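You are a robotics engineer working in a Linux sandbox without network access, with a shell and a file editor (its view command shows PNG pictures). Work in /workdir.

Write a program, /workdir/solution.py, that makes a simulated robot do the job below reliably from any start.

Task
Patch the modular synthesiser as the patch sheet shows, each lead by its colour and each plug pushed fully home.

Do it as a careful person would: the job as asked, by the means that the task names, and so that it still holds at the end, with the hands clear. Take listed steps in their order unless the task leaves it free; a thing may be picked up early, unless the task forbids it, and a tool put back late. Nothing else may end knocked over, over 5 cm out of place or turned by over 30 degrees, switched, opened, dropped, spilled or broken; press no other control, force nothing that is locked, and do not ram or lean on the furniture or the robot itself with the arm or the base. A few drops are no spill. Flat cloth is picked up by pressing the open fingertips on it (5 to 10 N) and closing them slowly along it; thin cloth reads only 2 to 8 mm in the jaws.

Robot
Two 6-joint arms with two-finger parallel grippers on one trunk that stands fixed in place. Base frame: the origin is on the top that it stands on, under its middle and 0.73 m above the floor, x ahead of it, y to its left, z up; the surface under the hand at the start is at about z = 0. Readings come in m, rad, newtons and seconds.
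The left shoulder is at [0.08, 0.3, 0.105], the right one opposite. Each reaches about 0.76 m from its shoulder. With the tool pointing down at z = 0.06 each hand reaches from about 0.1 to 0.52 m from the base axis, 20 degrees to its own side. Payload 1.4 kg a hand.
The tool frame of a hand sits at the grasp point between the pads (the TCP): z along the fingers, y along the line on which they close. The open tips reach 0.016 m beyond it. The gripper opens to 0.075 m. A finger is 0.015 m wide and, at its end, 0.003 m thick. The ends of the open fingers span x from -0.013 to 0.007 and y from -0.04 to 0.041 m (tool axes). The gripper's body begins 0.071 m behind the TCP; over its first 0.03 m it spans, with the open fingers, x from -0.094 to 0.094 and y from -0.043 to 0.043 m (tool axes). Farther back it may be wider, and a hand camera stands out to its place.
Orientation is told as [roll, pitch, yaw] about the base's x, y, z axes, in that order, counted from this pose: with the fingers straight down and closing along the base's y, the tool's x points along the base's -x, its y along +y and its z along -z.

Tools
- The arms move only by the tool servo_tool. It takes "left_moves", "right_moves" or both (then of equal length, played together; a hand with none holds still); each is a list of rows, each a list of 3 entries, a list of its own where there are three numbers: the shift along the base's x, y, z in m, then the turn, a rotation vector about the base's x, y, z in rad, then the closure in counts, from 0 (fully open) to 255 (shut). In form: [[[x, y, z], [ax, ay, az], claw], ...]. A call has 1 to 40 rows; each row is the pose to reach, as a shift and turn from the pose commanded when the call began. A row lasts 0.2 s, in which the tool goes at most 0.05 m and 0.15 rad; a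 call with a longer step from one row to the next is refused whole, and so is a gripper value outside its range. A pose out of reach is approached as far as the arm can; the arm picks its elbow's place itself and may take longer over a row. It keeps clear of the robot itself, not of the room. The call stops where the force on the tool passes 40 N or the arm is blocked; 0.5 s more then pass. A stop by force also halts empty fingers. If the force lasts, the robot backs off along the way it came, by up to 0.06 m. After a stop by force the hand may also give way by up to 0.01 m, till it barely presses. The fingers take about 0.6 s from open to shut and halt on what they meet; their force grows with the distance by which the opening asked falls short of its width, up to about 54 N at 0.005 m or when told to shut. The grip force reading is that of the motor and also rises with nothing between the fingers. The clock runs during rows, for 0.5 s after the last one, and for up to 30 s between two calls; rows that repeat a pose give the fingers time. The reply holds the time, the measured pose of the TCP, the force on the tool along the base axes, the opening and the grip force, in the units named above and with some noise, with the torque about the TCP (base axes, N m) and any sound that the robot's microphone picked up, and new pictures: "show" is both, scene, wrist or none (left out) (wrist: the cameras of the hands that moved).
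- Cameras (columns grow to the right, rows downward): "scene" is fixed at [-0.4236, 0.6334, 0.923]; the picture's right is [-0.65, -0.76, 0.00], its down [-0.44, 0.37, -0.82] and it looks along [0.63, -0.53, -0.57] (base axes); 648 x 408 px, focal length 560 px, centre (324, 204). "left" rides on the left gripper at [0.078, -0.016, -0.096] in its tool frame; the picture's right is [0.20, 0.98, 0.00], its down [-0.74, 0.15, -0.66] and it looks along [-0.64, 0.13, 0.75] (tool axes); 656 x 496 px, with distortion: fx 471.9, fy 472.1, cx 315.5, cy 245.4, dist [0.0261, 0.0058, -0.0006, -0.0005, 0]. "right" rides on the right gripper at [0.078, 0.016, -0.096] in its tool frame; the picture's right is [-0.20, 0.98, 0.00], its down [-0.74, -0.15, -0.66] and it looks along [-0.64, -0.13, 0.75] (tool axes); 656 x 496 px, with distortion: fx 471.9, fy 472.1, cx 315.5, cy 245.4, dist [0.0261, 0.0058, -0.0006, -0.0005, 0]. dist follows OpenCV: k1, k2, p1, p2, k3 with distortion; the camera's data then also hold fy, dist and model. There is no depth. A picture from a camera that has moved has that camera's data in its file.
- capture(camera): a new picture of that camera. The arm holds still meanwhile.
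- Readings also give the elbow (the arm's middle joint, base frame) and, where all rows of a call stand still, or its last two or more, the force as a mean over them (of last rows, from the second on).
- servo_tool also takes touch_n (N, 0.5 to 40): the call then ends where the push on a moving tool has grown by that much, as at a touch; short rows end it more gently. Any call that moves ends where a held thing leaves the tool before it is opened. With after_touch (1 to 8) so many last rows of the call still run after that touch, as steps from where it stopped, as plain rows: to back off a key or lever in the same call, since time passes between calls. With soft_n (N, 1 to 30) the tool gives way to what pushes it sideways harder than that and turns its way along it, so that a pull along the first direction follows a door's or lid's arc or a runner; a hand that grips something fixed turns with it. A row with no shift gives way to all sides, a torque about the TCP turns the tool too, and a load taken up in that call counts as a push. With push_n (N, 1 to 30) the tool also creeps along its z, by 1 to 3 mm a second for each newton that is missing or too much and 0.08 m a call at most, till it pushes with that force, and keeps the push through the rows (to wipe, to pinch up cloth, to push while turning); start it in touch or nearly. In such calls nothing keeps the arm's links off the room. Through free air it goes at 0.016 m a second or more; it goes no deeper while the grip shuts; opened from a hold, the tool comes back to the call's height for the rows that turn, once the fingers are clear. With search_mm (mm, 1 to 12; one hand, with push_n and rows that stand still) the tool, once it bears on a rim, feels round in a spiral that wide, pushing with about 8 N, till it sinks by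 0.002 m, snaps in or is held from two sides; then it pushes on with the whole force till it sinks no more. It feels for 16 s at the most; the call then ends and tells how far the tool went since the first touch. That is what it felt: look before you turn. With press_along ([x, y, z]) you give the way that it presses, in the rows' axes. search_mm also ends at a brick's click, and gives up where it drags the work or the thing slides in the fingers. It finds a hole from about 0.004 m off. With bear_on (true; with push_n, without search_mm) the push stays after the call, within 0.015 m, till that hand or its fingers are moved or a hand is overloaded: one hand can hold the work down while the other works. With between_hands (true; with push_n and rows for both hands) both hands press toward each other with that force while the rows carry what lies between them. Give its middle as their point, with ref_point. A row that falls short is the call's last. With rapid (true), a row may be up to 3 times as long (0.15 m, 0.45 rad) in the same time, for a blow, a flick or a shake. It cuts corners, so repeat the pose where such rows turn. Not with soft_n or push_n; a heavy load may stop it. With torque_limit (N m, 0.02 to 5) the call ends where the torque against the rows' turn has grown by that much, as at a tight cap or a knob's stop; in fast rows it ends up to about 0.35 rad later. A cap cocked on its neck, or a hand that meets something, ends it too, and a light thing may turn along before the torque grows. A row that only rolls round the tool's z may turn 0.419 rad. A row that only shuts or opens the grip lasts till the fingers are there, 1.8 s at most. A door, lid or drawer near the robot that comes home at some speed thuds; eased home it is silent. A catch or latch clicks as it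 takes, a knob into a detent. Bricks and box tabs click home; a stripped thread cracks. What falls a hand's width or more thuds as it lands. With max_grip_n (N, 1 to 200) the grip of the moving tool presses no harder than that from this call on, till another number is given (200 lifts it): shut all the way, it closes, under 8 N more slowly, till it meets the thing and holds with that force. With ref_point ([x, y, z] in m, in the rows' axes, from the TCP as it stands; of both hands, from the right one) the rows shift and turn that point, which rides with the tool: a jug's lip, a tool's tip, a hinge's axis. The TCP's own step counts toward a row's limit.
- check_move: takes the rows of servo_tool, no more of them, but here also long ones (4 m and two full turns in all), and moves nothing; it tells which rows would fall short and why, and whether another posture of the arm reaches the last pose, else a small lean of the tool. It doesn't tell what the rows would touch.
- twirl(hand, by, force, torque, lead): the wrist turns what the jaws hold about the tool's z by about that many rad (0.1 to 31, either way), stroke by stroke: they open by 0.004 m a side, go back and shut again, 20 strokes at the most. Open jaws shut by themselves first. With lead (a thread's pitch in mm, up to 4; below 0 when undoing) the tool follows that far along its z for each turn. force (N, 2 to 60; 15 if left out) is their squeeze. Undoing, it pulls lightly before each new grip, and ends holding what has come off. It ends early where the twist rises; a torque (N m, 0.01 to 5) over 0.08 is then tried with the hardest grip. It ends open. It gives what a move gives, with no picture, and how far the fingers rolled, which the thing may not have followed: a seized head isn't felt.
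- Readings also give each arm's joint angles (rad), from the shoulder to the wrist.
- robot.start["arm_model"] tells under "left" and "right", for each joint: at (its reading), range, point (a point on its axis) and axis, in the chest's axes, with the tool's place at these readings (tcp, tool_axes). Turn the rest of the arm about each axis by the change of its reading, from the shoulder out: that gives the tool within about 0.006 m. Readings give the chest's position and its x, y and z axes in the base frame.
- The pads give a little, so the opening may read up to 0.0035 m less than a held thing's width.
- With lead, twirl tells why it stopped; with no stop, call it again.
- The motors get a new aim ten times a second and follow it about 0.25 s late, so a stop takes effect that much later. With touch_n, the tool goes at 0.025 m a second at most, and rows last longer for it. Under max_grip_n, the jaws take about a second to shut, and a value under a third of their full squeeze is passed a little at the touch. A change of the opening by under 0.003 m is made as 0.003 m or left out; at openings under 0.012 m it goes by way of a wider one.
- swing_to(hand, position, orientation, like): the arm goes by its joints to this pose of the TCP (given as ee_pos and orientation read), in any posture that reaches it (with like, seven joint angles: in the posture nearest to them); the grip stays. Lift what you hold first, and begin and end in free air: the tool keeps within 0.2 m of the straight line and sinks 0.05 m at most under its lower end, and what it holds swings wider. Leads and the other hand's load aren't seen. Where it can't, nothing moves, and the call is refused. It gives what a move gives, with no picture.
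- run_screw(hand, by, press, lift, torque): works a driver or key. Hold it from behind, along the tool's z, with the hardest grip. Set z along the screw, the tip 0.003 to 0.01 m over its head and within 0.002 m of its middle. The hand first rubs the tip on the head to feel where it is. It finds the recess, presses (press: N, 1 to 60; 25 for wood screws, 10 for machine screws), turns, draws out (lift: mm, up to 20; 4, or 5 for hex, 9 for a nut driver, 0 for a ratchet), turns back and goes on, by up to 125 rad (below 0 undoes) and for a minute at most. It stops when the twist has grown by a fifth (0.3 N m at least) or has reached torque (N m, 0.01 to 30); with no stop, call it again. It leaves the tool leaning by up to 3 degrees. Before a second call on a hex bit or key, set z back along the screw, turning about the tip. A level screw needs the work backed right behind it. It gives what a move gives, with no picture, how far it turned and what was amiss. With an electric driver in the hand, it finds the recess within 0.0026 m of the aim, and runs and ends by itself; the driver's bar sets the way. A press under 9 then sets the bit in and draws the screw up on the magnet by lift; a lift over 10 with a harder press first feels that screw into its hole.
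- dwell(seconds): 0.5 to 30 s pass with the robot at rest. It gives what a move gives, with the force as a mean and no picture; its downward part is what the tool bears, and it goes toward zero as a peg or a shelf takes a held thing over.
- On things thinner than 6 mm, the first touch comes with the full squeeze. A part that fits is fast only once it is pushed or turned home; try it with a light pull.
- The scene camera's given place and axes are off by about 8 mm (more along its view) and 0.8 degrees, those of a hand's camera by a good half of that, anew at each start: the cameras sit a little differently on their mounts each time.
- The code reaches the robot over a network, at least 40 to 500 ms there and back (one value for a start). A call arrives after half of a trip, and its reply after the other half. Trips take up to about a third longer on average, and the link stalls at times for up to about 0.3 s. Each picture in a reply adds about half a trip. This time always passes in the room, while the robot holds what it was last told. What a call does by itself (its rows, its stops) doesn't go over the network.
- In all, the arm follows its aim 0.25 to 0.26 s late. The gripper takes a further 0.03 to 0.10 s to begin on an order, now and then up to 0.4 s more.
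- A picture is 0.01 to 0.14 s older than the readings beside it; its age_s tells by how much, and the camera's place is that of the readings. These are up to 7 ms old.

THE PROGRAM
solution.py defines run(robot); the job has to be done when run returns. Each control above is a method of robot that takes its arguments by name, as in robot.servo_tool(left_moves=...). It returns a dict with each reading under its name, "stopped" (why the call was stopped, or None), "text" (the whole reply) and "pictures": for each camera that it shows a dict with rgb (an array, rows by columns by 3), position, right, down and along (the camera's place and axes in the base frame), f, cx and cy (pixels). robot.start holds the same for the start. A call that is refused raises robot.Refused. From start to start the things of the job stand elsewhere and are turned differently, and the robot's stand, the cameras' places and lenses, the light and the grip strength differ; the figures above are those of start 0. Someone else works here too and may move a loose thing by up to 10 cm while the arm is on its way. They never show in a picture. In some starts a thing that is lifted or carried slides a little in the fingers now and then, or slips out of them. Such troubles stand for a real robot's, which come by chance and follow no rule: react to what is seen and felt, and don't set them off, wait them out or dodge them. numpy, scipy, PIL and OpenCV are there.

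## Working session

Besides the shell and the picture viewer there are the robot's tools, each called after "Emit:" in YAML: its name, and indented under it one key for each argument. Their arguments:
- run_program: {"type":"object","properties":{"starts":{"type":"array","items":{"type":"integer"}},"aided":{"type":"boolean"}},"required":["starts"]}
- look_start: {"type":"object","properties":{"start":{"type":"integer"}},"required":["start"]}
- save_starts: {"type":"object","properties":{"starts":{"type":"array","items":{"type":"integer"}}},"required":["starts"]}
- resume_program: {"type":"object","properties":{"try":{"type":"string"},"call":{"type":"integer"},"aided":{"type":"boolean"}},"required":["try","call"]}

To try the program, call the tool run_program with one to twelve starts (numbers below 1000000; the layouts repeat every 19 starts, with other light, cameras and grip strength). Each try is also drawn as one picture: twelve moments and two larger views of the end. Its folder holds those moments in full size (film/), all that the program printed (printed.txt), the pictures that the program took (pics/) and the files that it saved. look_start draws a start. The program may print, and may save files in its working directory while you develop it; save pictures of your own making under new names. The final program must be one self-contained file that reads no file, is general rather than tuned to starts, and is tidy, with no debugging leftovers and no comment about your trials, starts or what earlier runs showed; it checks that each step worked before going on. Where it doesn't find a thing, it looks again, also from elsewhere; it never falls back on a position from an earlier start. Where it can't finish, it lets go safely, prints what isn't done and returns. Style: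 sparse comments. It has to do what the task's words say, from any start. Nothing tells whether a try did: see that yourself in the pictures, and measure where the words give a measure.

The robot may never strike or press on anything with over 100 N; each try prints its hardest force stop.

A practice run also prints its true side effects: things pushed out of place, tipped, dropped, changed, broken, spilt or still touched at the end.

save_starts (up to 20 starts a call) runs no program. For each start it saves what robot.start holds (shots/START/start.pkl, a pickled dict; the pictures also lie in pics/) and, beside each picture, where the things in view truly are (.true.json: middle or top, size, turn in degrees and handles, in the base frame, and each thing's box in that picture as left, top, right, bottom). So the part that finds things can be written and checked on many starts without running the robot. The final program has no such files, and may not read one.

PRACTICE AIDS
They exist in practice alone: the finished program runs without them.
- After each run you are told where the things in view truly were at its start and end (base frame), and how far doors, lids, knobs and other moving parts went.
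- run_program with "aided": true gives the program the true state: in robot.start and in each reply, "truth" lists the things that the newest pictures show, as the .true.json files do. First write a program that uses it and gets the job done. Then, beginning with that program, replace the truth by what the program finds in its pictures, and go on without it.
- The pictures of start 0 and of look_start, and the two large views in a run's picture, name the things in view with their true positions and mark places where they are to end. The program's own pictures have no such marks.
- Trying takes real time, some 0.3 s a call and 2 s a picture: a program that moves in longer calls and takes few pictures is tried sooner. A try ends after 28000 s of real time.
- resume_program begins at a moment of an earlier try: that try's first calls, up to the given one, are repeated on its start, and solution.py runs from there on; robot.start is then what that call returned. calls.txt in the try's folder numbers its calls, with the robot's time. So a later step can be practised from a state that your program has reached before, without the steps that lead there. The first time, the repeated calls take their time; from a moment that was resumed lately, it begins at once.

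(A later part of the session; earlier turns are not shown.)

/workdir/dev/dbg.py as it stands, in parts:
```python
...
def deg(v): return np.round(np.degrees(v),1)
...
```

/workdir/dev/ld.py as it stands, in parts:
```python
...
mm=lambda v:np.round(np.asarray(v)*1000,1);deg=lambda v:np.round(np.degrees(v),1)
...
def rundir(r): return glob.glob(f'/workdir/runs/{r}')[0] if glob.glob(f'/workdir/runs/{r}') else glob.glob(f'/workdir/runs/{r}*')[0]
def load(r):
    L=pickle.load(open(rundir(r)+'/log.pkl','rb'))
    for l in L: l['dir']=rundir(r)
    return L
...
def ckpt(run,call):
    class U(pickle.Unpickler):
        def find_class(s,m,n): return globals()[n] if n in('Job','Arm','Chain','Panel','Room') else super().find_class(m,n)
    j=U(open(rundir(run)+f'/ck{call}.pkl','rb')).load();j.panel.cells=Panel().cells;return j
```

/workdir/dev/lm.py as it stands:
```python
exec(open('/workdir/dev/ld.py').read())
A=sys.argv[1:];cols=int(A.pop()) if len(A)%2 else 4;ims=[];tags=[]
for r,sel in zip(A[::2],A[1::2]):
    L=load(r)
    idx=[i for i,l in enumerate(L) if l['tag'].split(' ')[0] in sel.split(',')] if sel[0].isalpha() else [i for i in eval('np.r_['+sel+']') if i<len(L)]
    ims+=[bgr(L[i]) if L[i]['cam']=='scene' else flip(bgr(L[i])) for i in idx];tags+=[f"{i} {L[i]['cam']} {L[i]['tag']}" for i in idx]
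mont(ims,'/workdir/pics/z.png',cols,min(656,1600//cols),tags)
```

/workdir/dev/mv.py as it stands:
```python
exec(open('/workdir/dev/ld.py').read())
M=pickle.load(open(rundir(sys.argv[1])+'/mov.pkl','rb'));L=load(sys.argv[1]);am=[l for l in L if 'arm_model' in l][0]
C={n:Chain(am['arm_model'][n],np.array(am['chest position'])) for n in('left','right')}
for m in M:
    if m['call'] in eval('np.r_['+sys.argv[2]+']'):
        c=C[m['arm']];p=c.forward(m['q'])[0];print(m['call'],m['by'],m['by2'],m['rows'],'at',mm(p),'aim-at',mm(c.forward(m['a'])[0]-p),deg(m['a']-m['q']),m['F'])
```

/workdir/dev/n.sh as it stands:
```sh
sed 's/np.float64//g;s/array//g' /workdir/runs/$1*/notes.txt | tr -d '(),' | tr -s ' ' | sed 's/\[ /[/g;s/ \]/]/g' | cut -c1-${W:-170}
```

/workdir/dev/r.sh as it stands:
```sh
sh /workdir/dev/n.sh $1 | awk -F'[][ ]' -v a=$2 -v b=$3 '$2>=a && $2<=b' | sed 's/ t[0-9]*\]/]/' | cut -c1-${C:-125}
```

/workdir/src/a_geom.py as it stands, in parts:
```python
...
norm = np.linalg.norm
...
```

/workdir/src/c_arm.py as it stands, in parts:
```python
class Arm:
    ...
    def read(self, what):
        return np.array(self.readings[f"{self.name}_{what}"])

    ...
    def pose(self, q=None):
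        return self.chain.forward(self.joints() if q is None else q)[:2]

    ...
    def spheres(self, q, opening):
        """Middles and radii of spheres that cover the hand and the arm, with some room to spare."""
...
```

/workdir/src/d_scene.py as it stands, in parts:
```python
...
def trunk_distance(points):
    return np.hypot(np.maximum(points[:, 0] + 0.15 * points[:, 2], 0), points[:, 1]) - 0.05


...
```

View /workdir/pics/z.png

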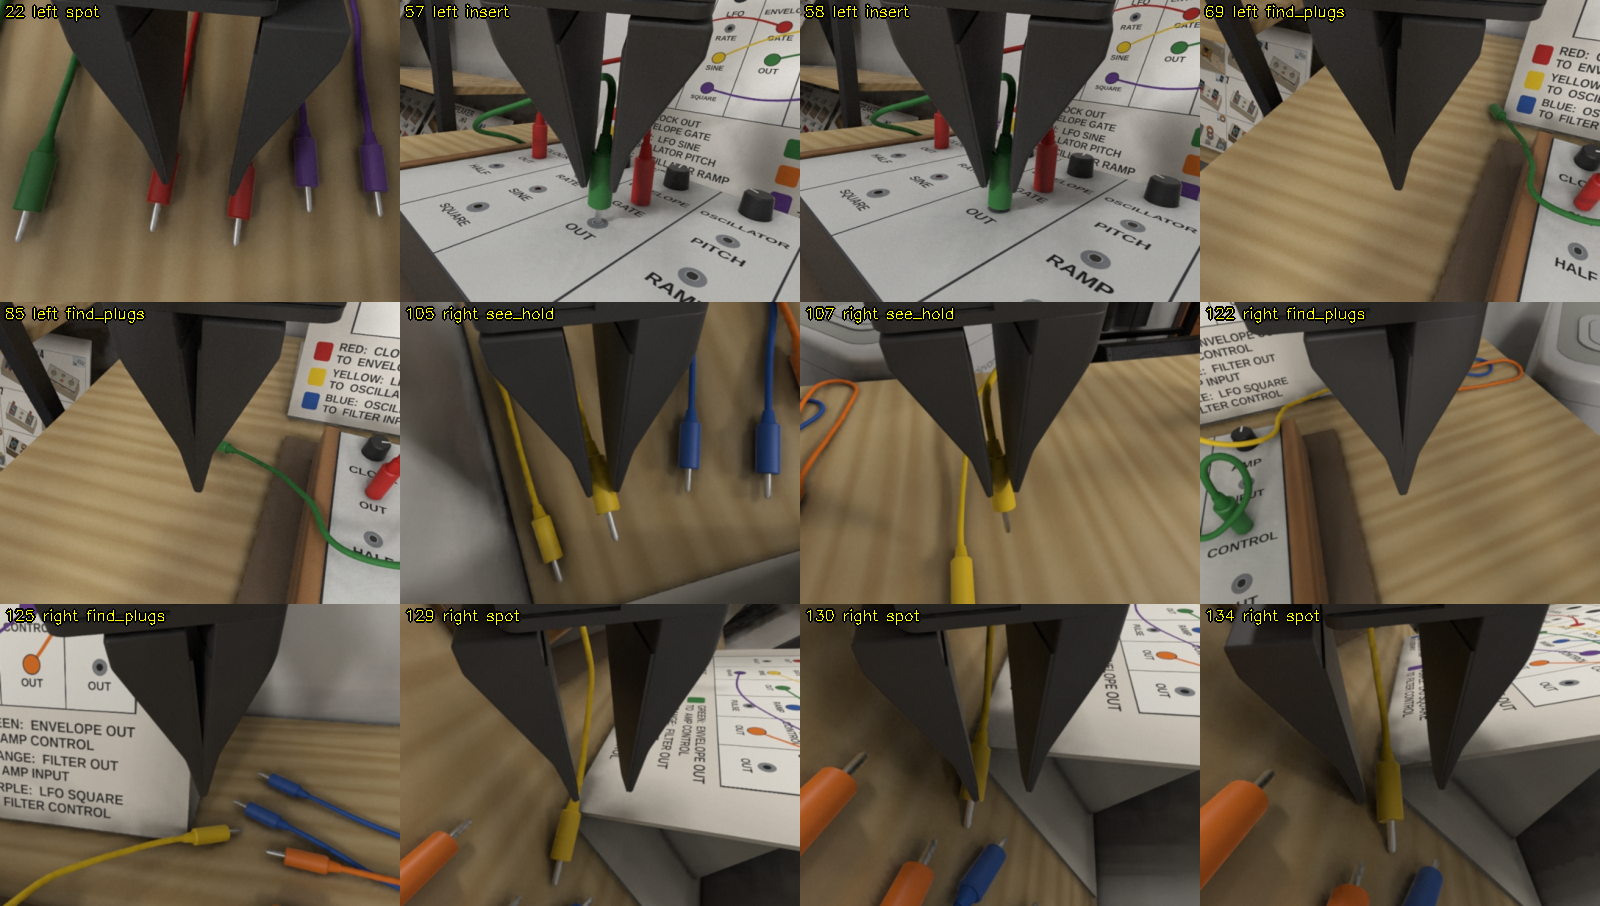

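```bash
cd /workdir; C=130 sh dev/r.sh 029_start29 55 59 | grep "true\|off" | cut -d' ' -f3-; python3 dev/mv.py 029_start29 154:168 | cut -c1-140; python3 dev/s.py 029_start41 029_start40 | cut -c1-260
```

```text
off [-0.4 -1.2 8.3] tilt 0.3 shift [0.9 3. -0.1] [0.3 -2.9 2.2] [0. 0. 0. 0. 0. 0.]
off [-1.1 1.2 2.2] tilt 0.5 shift [0.9 2.8 0.4] [3.1 -3.4 1.1] [-0. -0. -0.1 -0.1 -0. -0.]
off [0.6 -0.2 4.] tilt 0.5 shift [0.2 1.9 0.3] [-2.6 5.3 -2.2] [-0.1 -0.1 0. -0.1 -0.1 -0.]
off [1.4 1.2 -4.5] DOWN tilt 0.8 shift [-1.2 1.7 -0.7] [0.9 1. 3.7] [-0.1 -0.1 0. -0.1 -0.1 -0.]
true [0.353 0.057 0.065] 114 3 [0.04 0.091]
155 creep insert 3 at [344.8  49.5  93.7] aim-at [-1.  -0.3 -3.9] [ 0.1  0.1  0.8 -0.7 -0.1  0.2] [ 2.3 -4.2  2.9]
156 insert plug_in 3 at [344.4  49.5  90.5] aim-at [ -9.3   1.7 -13. ] [-0.2  1.3  0.6  0.9 -2.4 -0.1] [0.9 1.  3.7]
158 press insert 5 at [343.3  49.   84.9] aim-at [-26.1   5.  -33.9] [ 0.1  3.   2.8  1.3 -5.4 -0.1] [ 0.1  2.4 11.3]
159 press insert 3 at [342.4  48.3  82.8] aim-at [-36.6   7.  -50.8] [-0.   5.1  3.8  1.3 -7.9  0. ] [-0.1  2.7 18.6]
160 press insert 3 at [341.4  49.4  78.6] aim-at [-45.8   7.3 -59.4] [ 0.2  6.1  4.7  1.3 -9.8  0.3] [-1.2  1.4 23.7]
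161 press insert 2 at [341.1  49.7  74.6] aim-at [-48.6   7.2 -63.1] [  0.2   6.6   4.9   1.  -10.4   0.2] [ 1.6  0.9 25.2]
162 press insert 6 at [345.4  49.1  82.8] aim-at [-4.2  0.6 -4.2] [ 0.1  0.6 -0.1  0.8 -0.7 -0. ] [-1.4  3.  -0.3]
164 draw_out insert 4 at [345.9  49.8  84. ] aim-at [-0.6 -0.7 20.8] [ 0.3 -2.1 -1.7  1.8  0.4 -0.5] [ -1.5   6.4 -13. ]
165 draw_out insert 3 at [347.2  49.6  84.3] aim-at [11.9  0.9 27.5] [ 0.1 -2.5 -1.8  0.1  3.4 -0.4] [ -4.4   4.9 -12.4]
166 draw_out insert 3 at [347.5  48.8  84.7] aim-at [18.   2.  39.2] [-0.1 -3.6 -2.4 -0.2  5.1 -0.4] [ -0.7   2.4 -12.6]
167 draw_out insert 3 at [347.8  48.9  85.1] aim-at [22.7  1.9 51.5] [ 0.  -4.6 -3.3 -0.3  6.5 -0.4] [ -4.    7.4 -20.3]
== 029_start41 10 seated; 8 fails
47 red p22 f H76/2 l g10.8 (-1,17,78° t76) W (-5,21,33° t32) I0az30..... @0.4 v-4 P15 snap OK
85 red p34 f H76/1 l g10.8 (-2,10,62° t58) W (-6,14,34° t33) I5az29.... @0.4 v-4 P15 snap OK
119 green p45 f H68/1 l g10.8 (-1,17,60° t68) TRAVEL W (-4,20,31° t30) I6az30.... @0.1 v-4 P15 snap OK
154 green p56 f H46/0 l? g9.9 (-4,18,59° t59) W (-6,21,43° t42) laid R1 FAIL
178 green p63 f5 H68/4 l l l l g10.8 (-4,11,58° t63) W (-7,11,41° t42) I14az10.... @0.4 v1 v1... @0.7 v-4 v-9 P15 snap OK
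242 yellow p87 f H60/0 l g10.6 (2,18,60° t60) W (-2,20,25° t26) I7az-19... @0.3 v-3 v-8 P15 snap OK
279 yellow p98 f f H76/2 l l l l l? g9.7 (6,22,62° t67) W <left the tool> RS (-12,-5,39° s19) R1 FAIL
312 yellow p109 f f H84/5 H120/10 l l l l l? g0.0 R0 FAIL
340 yellow p118 f H92/6 l l l l l? g0.0 R1 FAIL
364 yellow p125 f H84/7 l g0.0 R0 FAIL
377 yellow p129 unplug g10.6 <pop> (0,13,28° t28) I7az-30... @1.5 v-4 P15 snap OK
425 yellow p135 f H76/1 l g10.6 (-0,12,91° t90) W <left the tool> RS (-12,-4,36° s18) R0 FAIL
445 yellow p142 f f H68/4 H68/11 l g0.0 R1 FAIL
462 blue p148 f H76/1 l g10.8 (0,19,72° t76) W (-4,21,29° t30) I10az-30.... @0.8 v-3 v-8 P15 snap OK
500 blue p160 f f H76/1 l g10.8 (-1,14,62° t59) W (-6,17,35° t34) I8az-20... @0.4 v-3 v-9 P15 snap OK
536 purple p172 f H60/1 l g10.8 (1,18,63°) W (-3,22,32°) I4az30.... @0.2 v-4 P15 snap OK
573 purple p183 f H76/1 l g10.6 (-3,15,65° t58) W (-6,18,36° t36) I11az20.... @0.7 v-4 P15 snap OK
607 orange p194 f H68/1 l g10.6 (1,16,60° t69) W (-4,19,27° t27) I13az70..... @0.6 v-4 P15 snap OK
646 orange p206 f f H76/1 H60/0 H84/2 R1 FAIL
== 029_start40 8 seated; 8 fails
45 red p21 f H60/0 l g10.5 (0,16,62° t60) W (-4,20,30° t28) I0az30.... @1.7 v-5 P15 snap OK
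81 red p32 f H60/0 l l l l g10.9 (0,14,65° t56) W (-6,18,35° t36) I5az20... @0.6 v-4 P15 snap OK
122 green p45 f H60/1 l g10.9 (-1,18,64° t60) W (-4,21,30° t31) I6az20... @0.1 v-4 P15 snap OK
156 green p55 f H60/0 l? g10.9 (-1,10,58° t76) W (-8,19,41° t42 s29) laid R2 FAIL
180 green p62 f H76/6 <oor> RS <oor> RS l <oor> RS l <oor> RS l <oor> RS l l? g9.9 (17,19,88° t80) <left the tool> RS TRAVEL W-nofind R0 W (-12,16,112° s18) R1 FAIL
213 green p73 f H60/1 l g10.9 (1,13,67° t65) W <left the tool> RS (-17,2,47° s18) R0 FAIL
233 green p80 f H60/1 l g10.9 (0,15,66° t64) W (-6,19,34° t34) I14az-10.... @0.2 v-4 P15 snap OK
267 yellow p90 <oor> RS TRAVEL f H84/5 l g10.5 (-1,19,86° t86) <oor> RS TRAVEL <oor leant 31 N> RS TRAVEL W-nofind R? R? R? R? R? laid R? R? R? R? R? FAIL
286 yellow p95 f H68/1 l g10.9 (-1,14,56° t57) TRAVEL W (-2,12,29° t30 s26) I7az-30... @0.2 v1 v1.. @0.6 v-4 P15 snap OK
329 yellow p109 f H32/0 l g0.0 R5 FAIL
342 yellow p113 f H76/6 l l l l l? g0.0 R1 FAIL
366 yellow p120 f H-105/9 l g10.9 laid R1 FAIL
382 yellow p124 f H76/2 l l l l l? g10.9 (2,17,78° t78) W (-2,22,30° t30) I3az-10... @1.6 v-3 v-9 P15 snap OK
427 blue p138 f H76/1 l g10.9 (-1,18,73° t77) W (-4,20,32° t32) I10az-29.... @0.9 v-4 P15 snap OK
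463 blue p149 f H76/1 l g10.9 (0,13,58° t58) W (-7,22,38° t36) I8az10.... @0.9 v-4 P28 (-5,19,36° t36) I8az30... stir. @1.4 v0 v0... @0.3 v-4 P15 snap OK
529 purple p172 f H76/6 l g0.0 R5 FAIL
```

```bash
cd /workdir; C=200 sh dev/r.sh 029_start40 90 97 | grep -v "CHECK\|FAIL \|refind\|true\| off " | cut -d' ' -f2- | sed 's/hand out of reach, approached as far as the arm can//'; python3 - <<'E'
exec(open('/workdir/dev/ld.py').read())
M=pickle.load(open(rundir('029_start40')+'/mov.pkl','rb'));j=ckpt('029_start40',267)
for m in M:
    if 267<m['call']<284 or m['call'] in(183,184,185,186): a=j.arms[m['arm']=='right'];print(m['call'],m['by2'],m['rows'],m['ok'],deg(m['q']-a.offsets).round(),mm(a.pose(m['q'])[0]).round())
E
grep -h -B1 -A1 "TRAVEL" runs/029_start{41,34}/notes.txt | cut -c1-120
```

```text
c263] press 15 [-0.1 4. 9.4]
c264] said ['heard: snap']
c264] press 21 [-1.5 3.2 18.]
c267] OK real 679.2 cpu 57.94
c268] said ['left hand out of reach approached as far as the arm can: row 1 row 1: the arm would meet the other arm; short by 0.01 m and 0.035 rad']
c268] RESYNC 526.6 [0.4 -3.7 2.5]
c268] TRAVEL FAILED 0.03121 0.007
c270] find yellow [504.1 -361.1 5.8] True [[544.7 -356.2 5.8] 103.4 0.0 [504.9 -363.9 5.8] 102.5 0.0] []
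c272] hover x cost 4.79 84 [0.1 0.34 -0.93] [354.2 -318.7 -46.2] [4.6 -2.3 0.] 100.7 0.0
c276] low [3.5 0.6 -1.8] 2.2 0.0 [0.4 -0.2 3.6]
c277] gripped p=[546.9 -359.9 14.2] z=[0.37 0.02 -0.93] F=[0.9 0. 4.2] open=0.0105 gf=54.1
c280] said ['right hand out of reach approached as far as the arm can: row 26 row 26: the arm would meet the other arm; short by 0.005 m and 0.017 rad']
c280] RESYNC 7.4 [1. 1.6 1.8]
c280] TRAVEL FAILED -0.003065 0.002849
c281] said ['right hand out of reach approached as far as the arm can: row 9 row 9: the arm would meet the other arm; short by 0.012 m and 0.035 rad' 'the left f
c281] RESYNC 230.3 [-1.5 -2.2 -4.1]
c282] TRAVEL FAILED -0.05108 -0.04277
c282] wipe 0.045 [5. 5.] 30 found False
c284] laid -90 [0.4 1.2 4.8]
c289] find yellow [230.4 -263. 0.] True [[304.4 -308.8 5.8] 13.7 0.0 [253.7 -271.9 8.3] 83.4 0.0] []
c291] hover x cost 0.7 68 [0.37 -0. -0.93] [59.9 -245.6 -39.8] [4.6 -1.5 3.9] 93.4 0.0
c295] low [1. -0.2 -3.6] 3.7 0.0 [0. -1.3 1.4]
c296] gripped p=[257.5 -278.7 17.1] z=[-0.01 0.38 -0.93] F=[-0.5 0.6 1.4] open=0.0109 gf=53.8
183 hover 22 True [  58.  -55.  153.   58.   97. -110.] [199. 198.  72.]
185 pick 3 False [  56.  -54.  159.   51.   95. -115.] [204. 192.  48.]
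186 pick 9 False [  56.  -54.  159.   51.   95. -115.] [204. 192.  48.]
268 park 23 False [ 84.  42.  37.  84. 121.  66.] [ 176. -168.  172.]
269 look_at 7 True [-12.  14.  90.  59.  84. -14.] [ 432. -367.  118.]
271 hover 16 True [-16.  28.  87.  48.  82.  86.] [ 530. -357.   66.]
273 pick 4 True [-15.  32.  87.  42.  82.  90.] [ 548. -360.   38.]
274 adjust 4 True [-15.  32.  89.  40.  82.  90.] [ 546. -360.   32.]
275 pick 6 True [-15.  33.  91.  37.  82.  90.] [ 545. -360.   15.]
277 pick 3 True [-15.  33.  92.  36.  82.  90.] [ 547. -360.   14.]
278 pick 5 True [-15.  29.  89.  46.  82.  90.] [ 530. -357.   52.]
280 haul 26 False [-34. -33.  87.  78.  69.  37.] [ 265. -336.  350.]
282 wipe 23 False [-15. -27.  80.  80.  75.  42.] [ 285. -286.  362.]
283 lay_down 15 True [ -3. -21. 134.  69.  89.  77.] [ 231. -263.   73.]
[48 c130 t201] hold [-0.8  0.8 17.4] [60.   0.5] 33.8 [1. 1. 1. 0. 0.] 0.0108 true 68.5
[48 c130 t201] TRAVEL FAILED -0.01342 -0.001187
[49 c132 t206] wipe (0.0, array([ 5., 15.])) 26 found [-1.4  0.3 -1.3]
--
[79 c177 t280] hold [-3.6  1.2 16.8] [74.3  0.4] 34.7 [1. 1. 1. 0. 0.] 0.0106 true 77.0
[79 c177 t280] TRAVEL FAILED -0.007264 0.005597
[80 c179 t285] wipe (0.0, array([ 5., 20.])) 26 found [-2.9  0.2 -1.2]
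```

```bash
cd /workdir; python3 - <<'E'
exec(open('/workdir/dev/ld.py').read())
M=pickle.load(open(rundir('029_start40')+'/mov.pkl','rb'));j=ckpt('029_start40',267);A,B=j.arms;Q={}
names=['p']*6+['eye','b1','b2','b3','w','wm']+['f%d'%i for i in range(5)]+['u%d'%i for i in range(5)]
for m in M:
    Q[m['arm']]=m['q']
    if m['call'] in(258,264,266,267,268,280,282):
        (a,ra),(b,rb)=[[x[-22:] for x in arm.spheres(Q[arm.name],0.02)] for arm in j.arms]
        d=norm(a[:,None]-b,axis=2)-ra[:,None]-rb;i,k=np.unravel_index(d.argmin(),d.shape)
        print(m['call'],m['by'],deg(Q['left']).round(),deg(Q['right']).round(),mm(d.min()),names[i],mm(a[i]).round(),names[k],mm(b[k]).round(),'trunk',mm((trunk_distance(a)-ra).min()),names[(trunk_distance(a)-ra).argmin()])
E
grep "c281 " runs/029_start40/notes.txt | cut -c150-330; python3 dev/lm.py 029_start40 59,60,76,77,110,116 029_start41 60,104,105,106,113,126 4
```

```text
258 creep [ 82.  37.  63.  68. 122.  69.] [-27. -13. 107.  76.  86. -27.] 43.5 w [ 126. -181.  266.] u1 [  34. -286.  272.] trunk 51.8 f2
264 press [ 82.  39.  64.  67. 120.  69.] [-27. -13. 107.  76.  86. -27.] 44.8 w [ 128. -185.  244.] u1 [  34. -286.  272.] trunk 52.2 f2
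266 grip [ 82.  39.  64.  68. 121.  69.] [-27. -13. 107.  76.  86. -27.] 45.6 w [ 129. -184.  248.] u1 [  34. -286.  272.] trunk 53.2 f2
267 let_go [ 82.  43.  36.  85. 120.  68.] [-27. -13. 107.  76.  86. -27.] 44.6 w [ 129. -181.  347.] f3 [  81. -310.  373.] trunk 54.6 f3
268 travel [ 82.  43.  36.  84. 120.  68.] [-27. -13. 107.  76.  86. -27.] 44.3 w [ 129. -182.  346.] f3 [  81. -310.  373.] trunk 54.5 f3
280 travel [ 82.  43.  36.  84. 120.  68.] [-33. -32.  86.  76.  71.  36.] 21.4 w [ 129. -182.  346.] eye [ 180. -247.  385.] trunk 54.5 f3
282 travel [ 82.  43.  36.  84. 120.  68.] [-14. -26.  79.  78.  76.  42.] 16.9 w [ 129. -182.  346.] eye [ 186. -216.  402.] trunk 54.5 f3
d 0.035 rad)', 'the left forearm leant on something, up to 31 N']
```

View /workdir/pics/z.png

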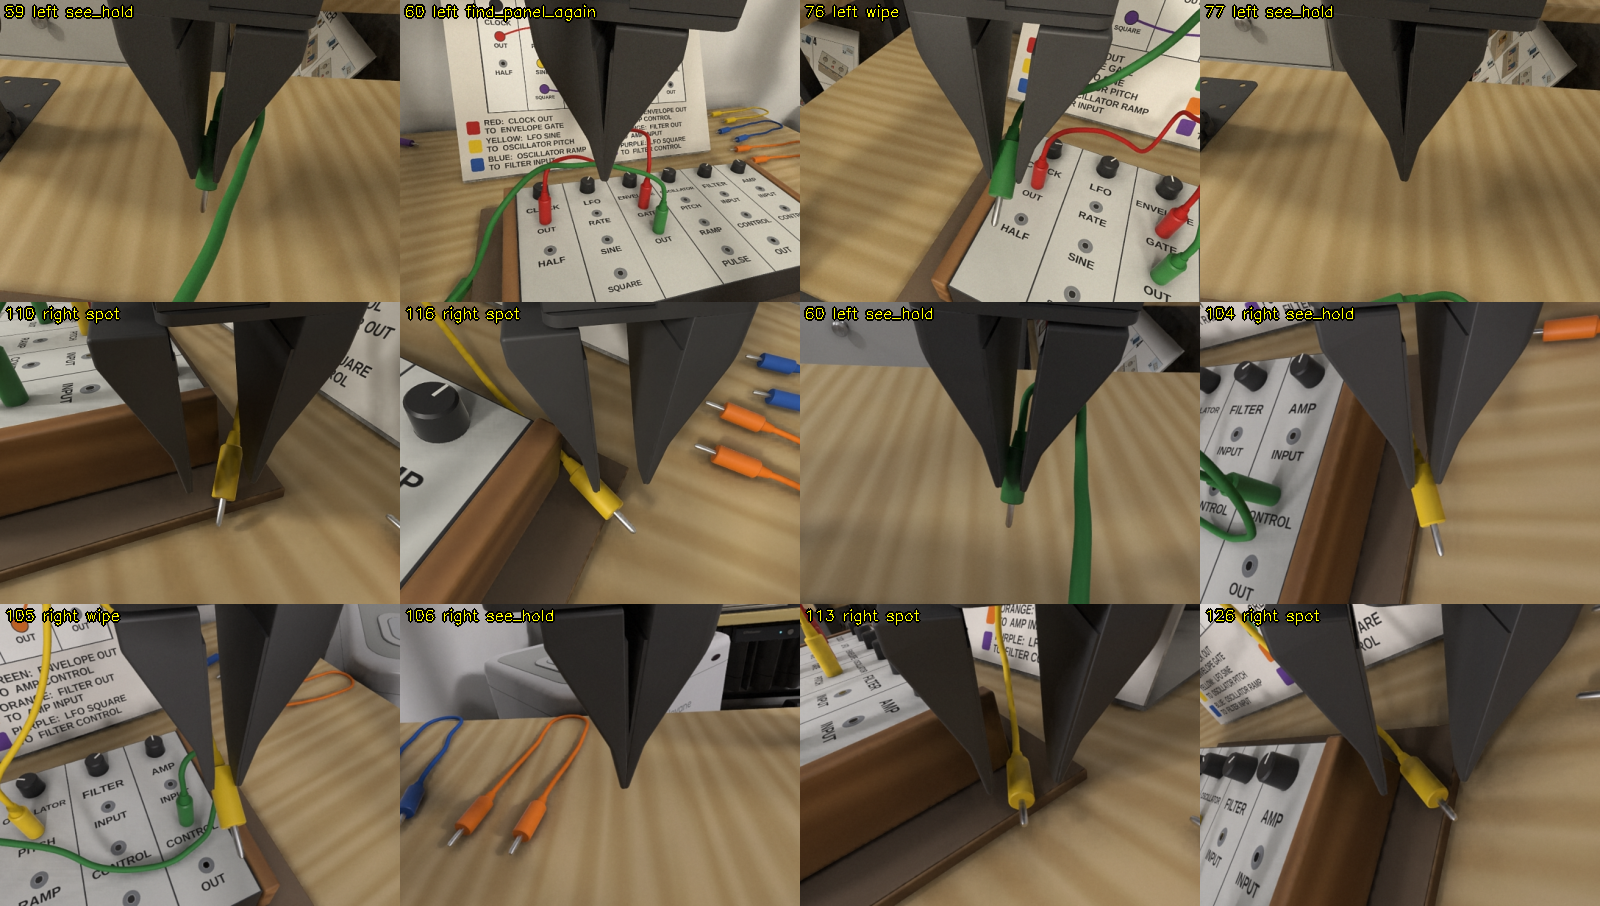

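```bash
cd /workdir; for a in "029_start40 58 60" "029_start40 76 78" "029_start41 59 61" "029_start41 138 140"; do C=150 sh dev/r.sh $a | grep "hold\|wipe\|said" | cut -d' ' -f2-; done; python3 dev/mv.py 029_start40 166:172,223:229 | cut -c1-140; python3 dev/mv.py 029_start41 435:441 | cut -c1-140
```

```text
c167] hold [-0.8 0.2 10.4] [57.6 2.3] 29.5 [1. 1. 1. 0. 0.] 0.0109 true 76.0
c169] wipe 0.045 [5. 12.6] 26 found [-1.1 1.4 -3.3]
c172] wiped [42.9 8.6 -1.7] 6.1 [2.7 0.2 1.3] 3.8 0.0115
c174] hold [-7.6 0.2 18.7] [41. -0.1] 28.6 [1. 1. 1. 0. 0.] 0.0087 true 42.0
c224] hold [1.1 0.5 13.3] [66.9 0.4] 33.8 [1. 1. 1. 0. 0.] 0.0109 true 65.0
c226] wipe 0.045 [5. 13.] 26 found [-1.3 2.7 -3.1]
c229] said stopped in row 14 left hand: the held thing left the tool; the commanded pose is now the measured one []
c229] wiped [45. 12. -1.6] 7.1 [0.5 0. 0.6] 20.2 0.0
c231] hold [-17.1 -0.2 1.8] [46.8 0.3] 18.2 [0. 0. 0. 0. 0.] 0.0 
c165] hold [-4. -0.7 18.3] [58.6 -2.3] 34.7 [1. 1. 1. 0. 0.] 0.0099 true 59.0
c167] wipe 0.0 [5. 13.6] 26 found [-0.9 0.3 -1.1]
c170] wiped [-1.6 9.2 -4.3] 6.2 [3.9 2.3 0.2] 6.2 0.0108
c172] hold [-6.2 0.1 21.1] [42.9 -0.5] 32.3 [1. 1. 1. 0. 0.] 0.0087 true 42.5
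c436] hold [-0.1 -0.3 11.9] [91.1 1.] 30.9 [1. 1. 1. 0. 0.] 0.0106 true 89.5
c438] wipe 0.045 [20. 20.] 26 found [-4.9 -1.3 -3.6]
c441] said stopped in row 17 right hand: the held thing left the tool; the commanded pose is now the measured one []
c441] wiped [40.5 -13.4 -5.7] 0.5 [-0.5 0. 0.5] 18.3 0.0
c443] hold [-11.6 -0.1 -3.9] [35.6 1.1] 18.4 [0. 0. 0. 0. 0.] 0.0 
166 nudge pick 5 at [212.1 205.4  80.1] aim-at [ 2.8 -0.8  3.1] [-0.2 -0.1 -0.6  0.  -0.1 -0.1] [-1.1 -0.3 -2. ]
168 travel wipe 14 at [173.  112.6 160.1] aim-at [0.7 0.  1.5] [ 0.1  0.5 -0.8  0.7  0.3  0.3] [-1.1  2.9 -3.2]
170 wipe plug_in 16 at [263.6 181.3  47.8] aim-at [-0.3  0.  -2.2] [ 0.1  0.4  0.2 -0.2  0.1  0.5] [0.6 0.8 1.4]
171 grip wipe 3 at [263.6 180.8  46.8] aim-at [-0.3  0.5 -1.2] [-0.   0.1  0.2 -0.1  0.1  0.1] [-0.1 -0.1  0.2]
223 nudge pick 5 at [233.2 184.6  72.9] aim-at [2.6 1.7 2.3] [-0.2 -0.3 -0.7  0.4  0.4 -0.5] [ 2.6 -0.7 -2.8]
225 travel wipe 8 at [173.  111.4 159.2] aim-at [0.6 0.1 2.4] [ 0.3 -0.3 -0.4  0.2  0.5  0.1] [ 0.3  0.1 -2. ]
227 wipe plug_in 16 at [265.1 179.9  48.4] aim-at [-1.4  1.6 -4. ] [-0.2  0.5  0.5 -0.3 -0.  -0.1] [ 2.1 -0.1  1.9]
228 grip wipe 3 at [264.9 179.9  47. ] aim-at [-1.2  1.6 -2.6] [-0.2  0.2  0.4 -0.2  0.1 -0.1] [-2.5  3.2 -1.9]
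435 nudge pick 5 at [ 359.7 -151.    72. ] aim-at [-0.2  1.2  4.9] [ 0.3 -0.1 -0.9  1.   0.2  0.3] [-1.9 -3.5 -2.5]
437 travel wipe 11 at [223.  -69.2 159.9] aim-at [-4.1  1.2  2.1] [ 0.6 -0.8  0.4 -0.  -0.2  0.7] [4.  1.5 2.5]
439 wipe plug_in 15 at [ 314.6 -146.5   36.8] aim-at [-0.1  1.3 -1.8] [ 0.2  0.5 -0.2  0.  -0.1  0.2] [ 0.5 -1.1  1.4]
440 grip wipe 3 at [ 313.1 -146.9   33.8] aim-at [1.3 1.6 1.2] [ 0.   0.4 -0.8  0.5 -0.2  0. ] [-0.1 -0.8  0.1]
```

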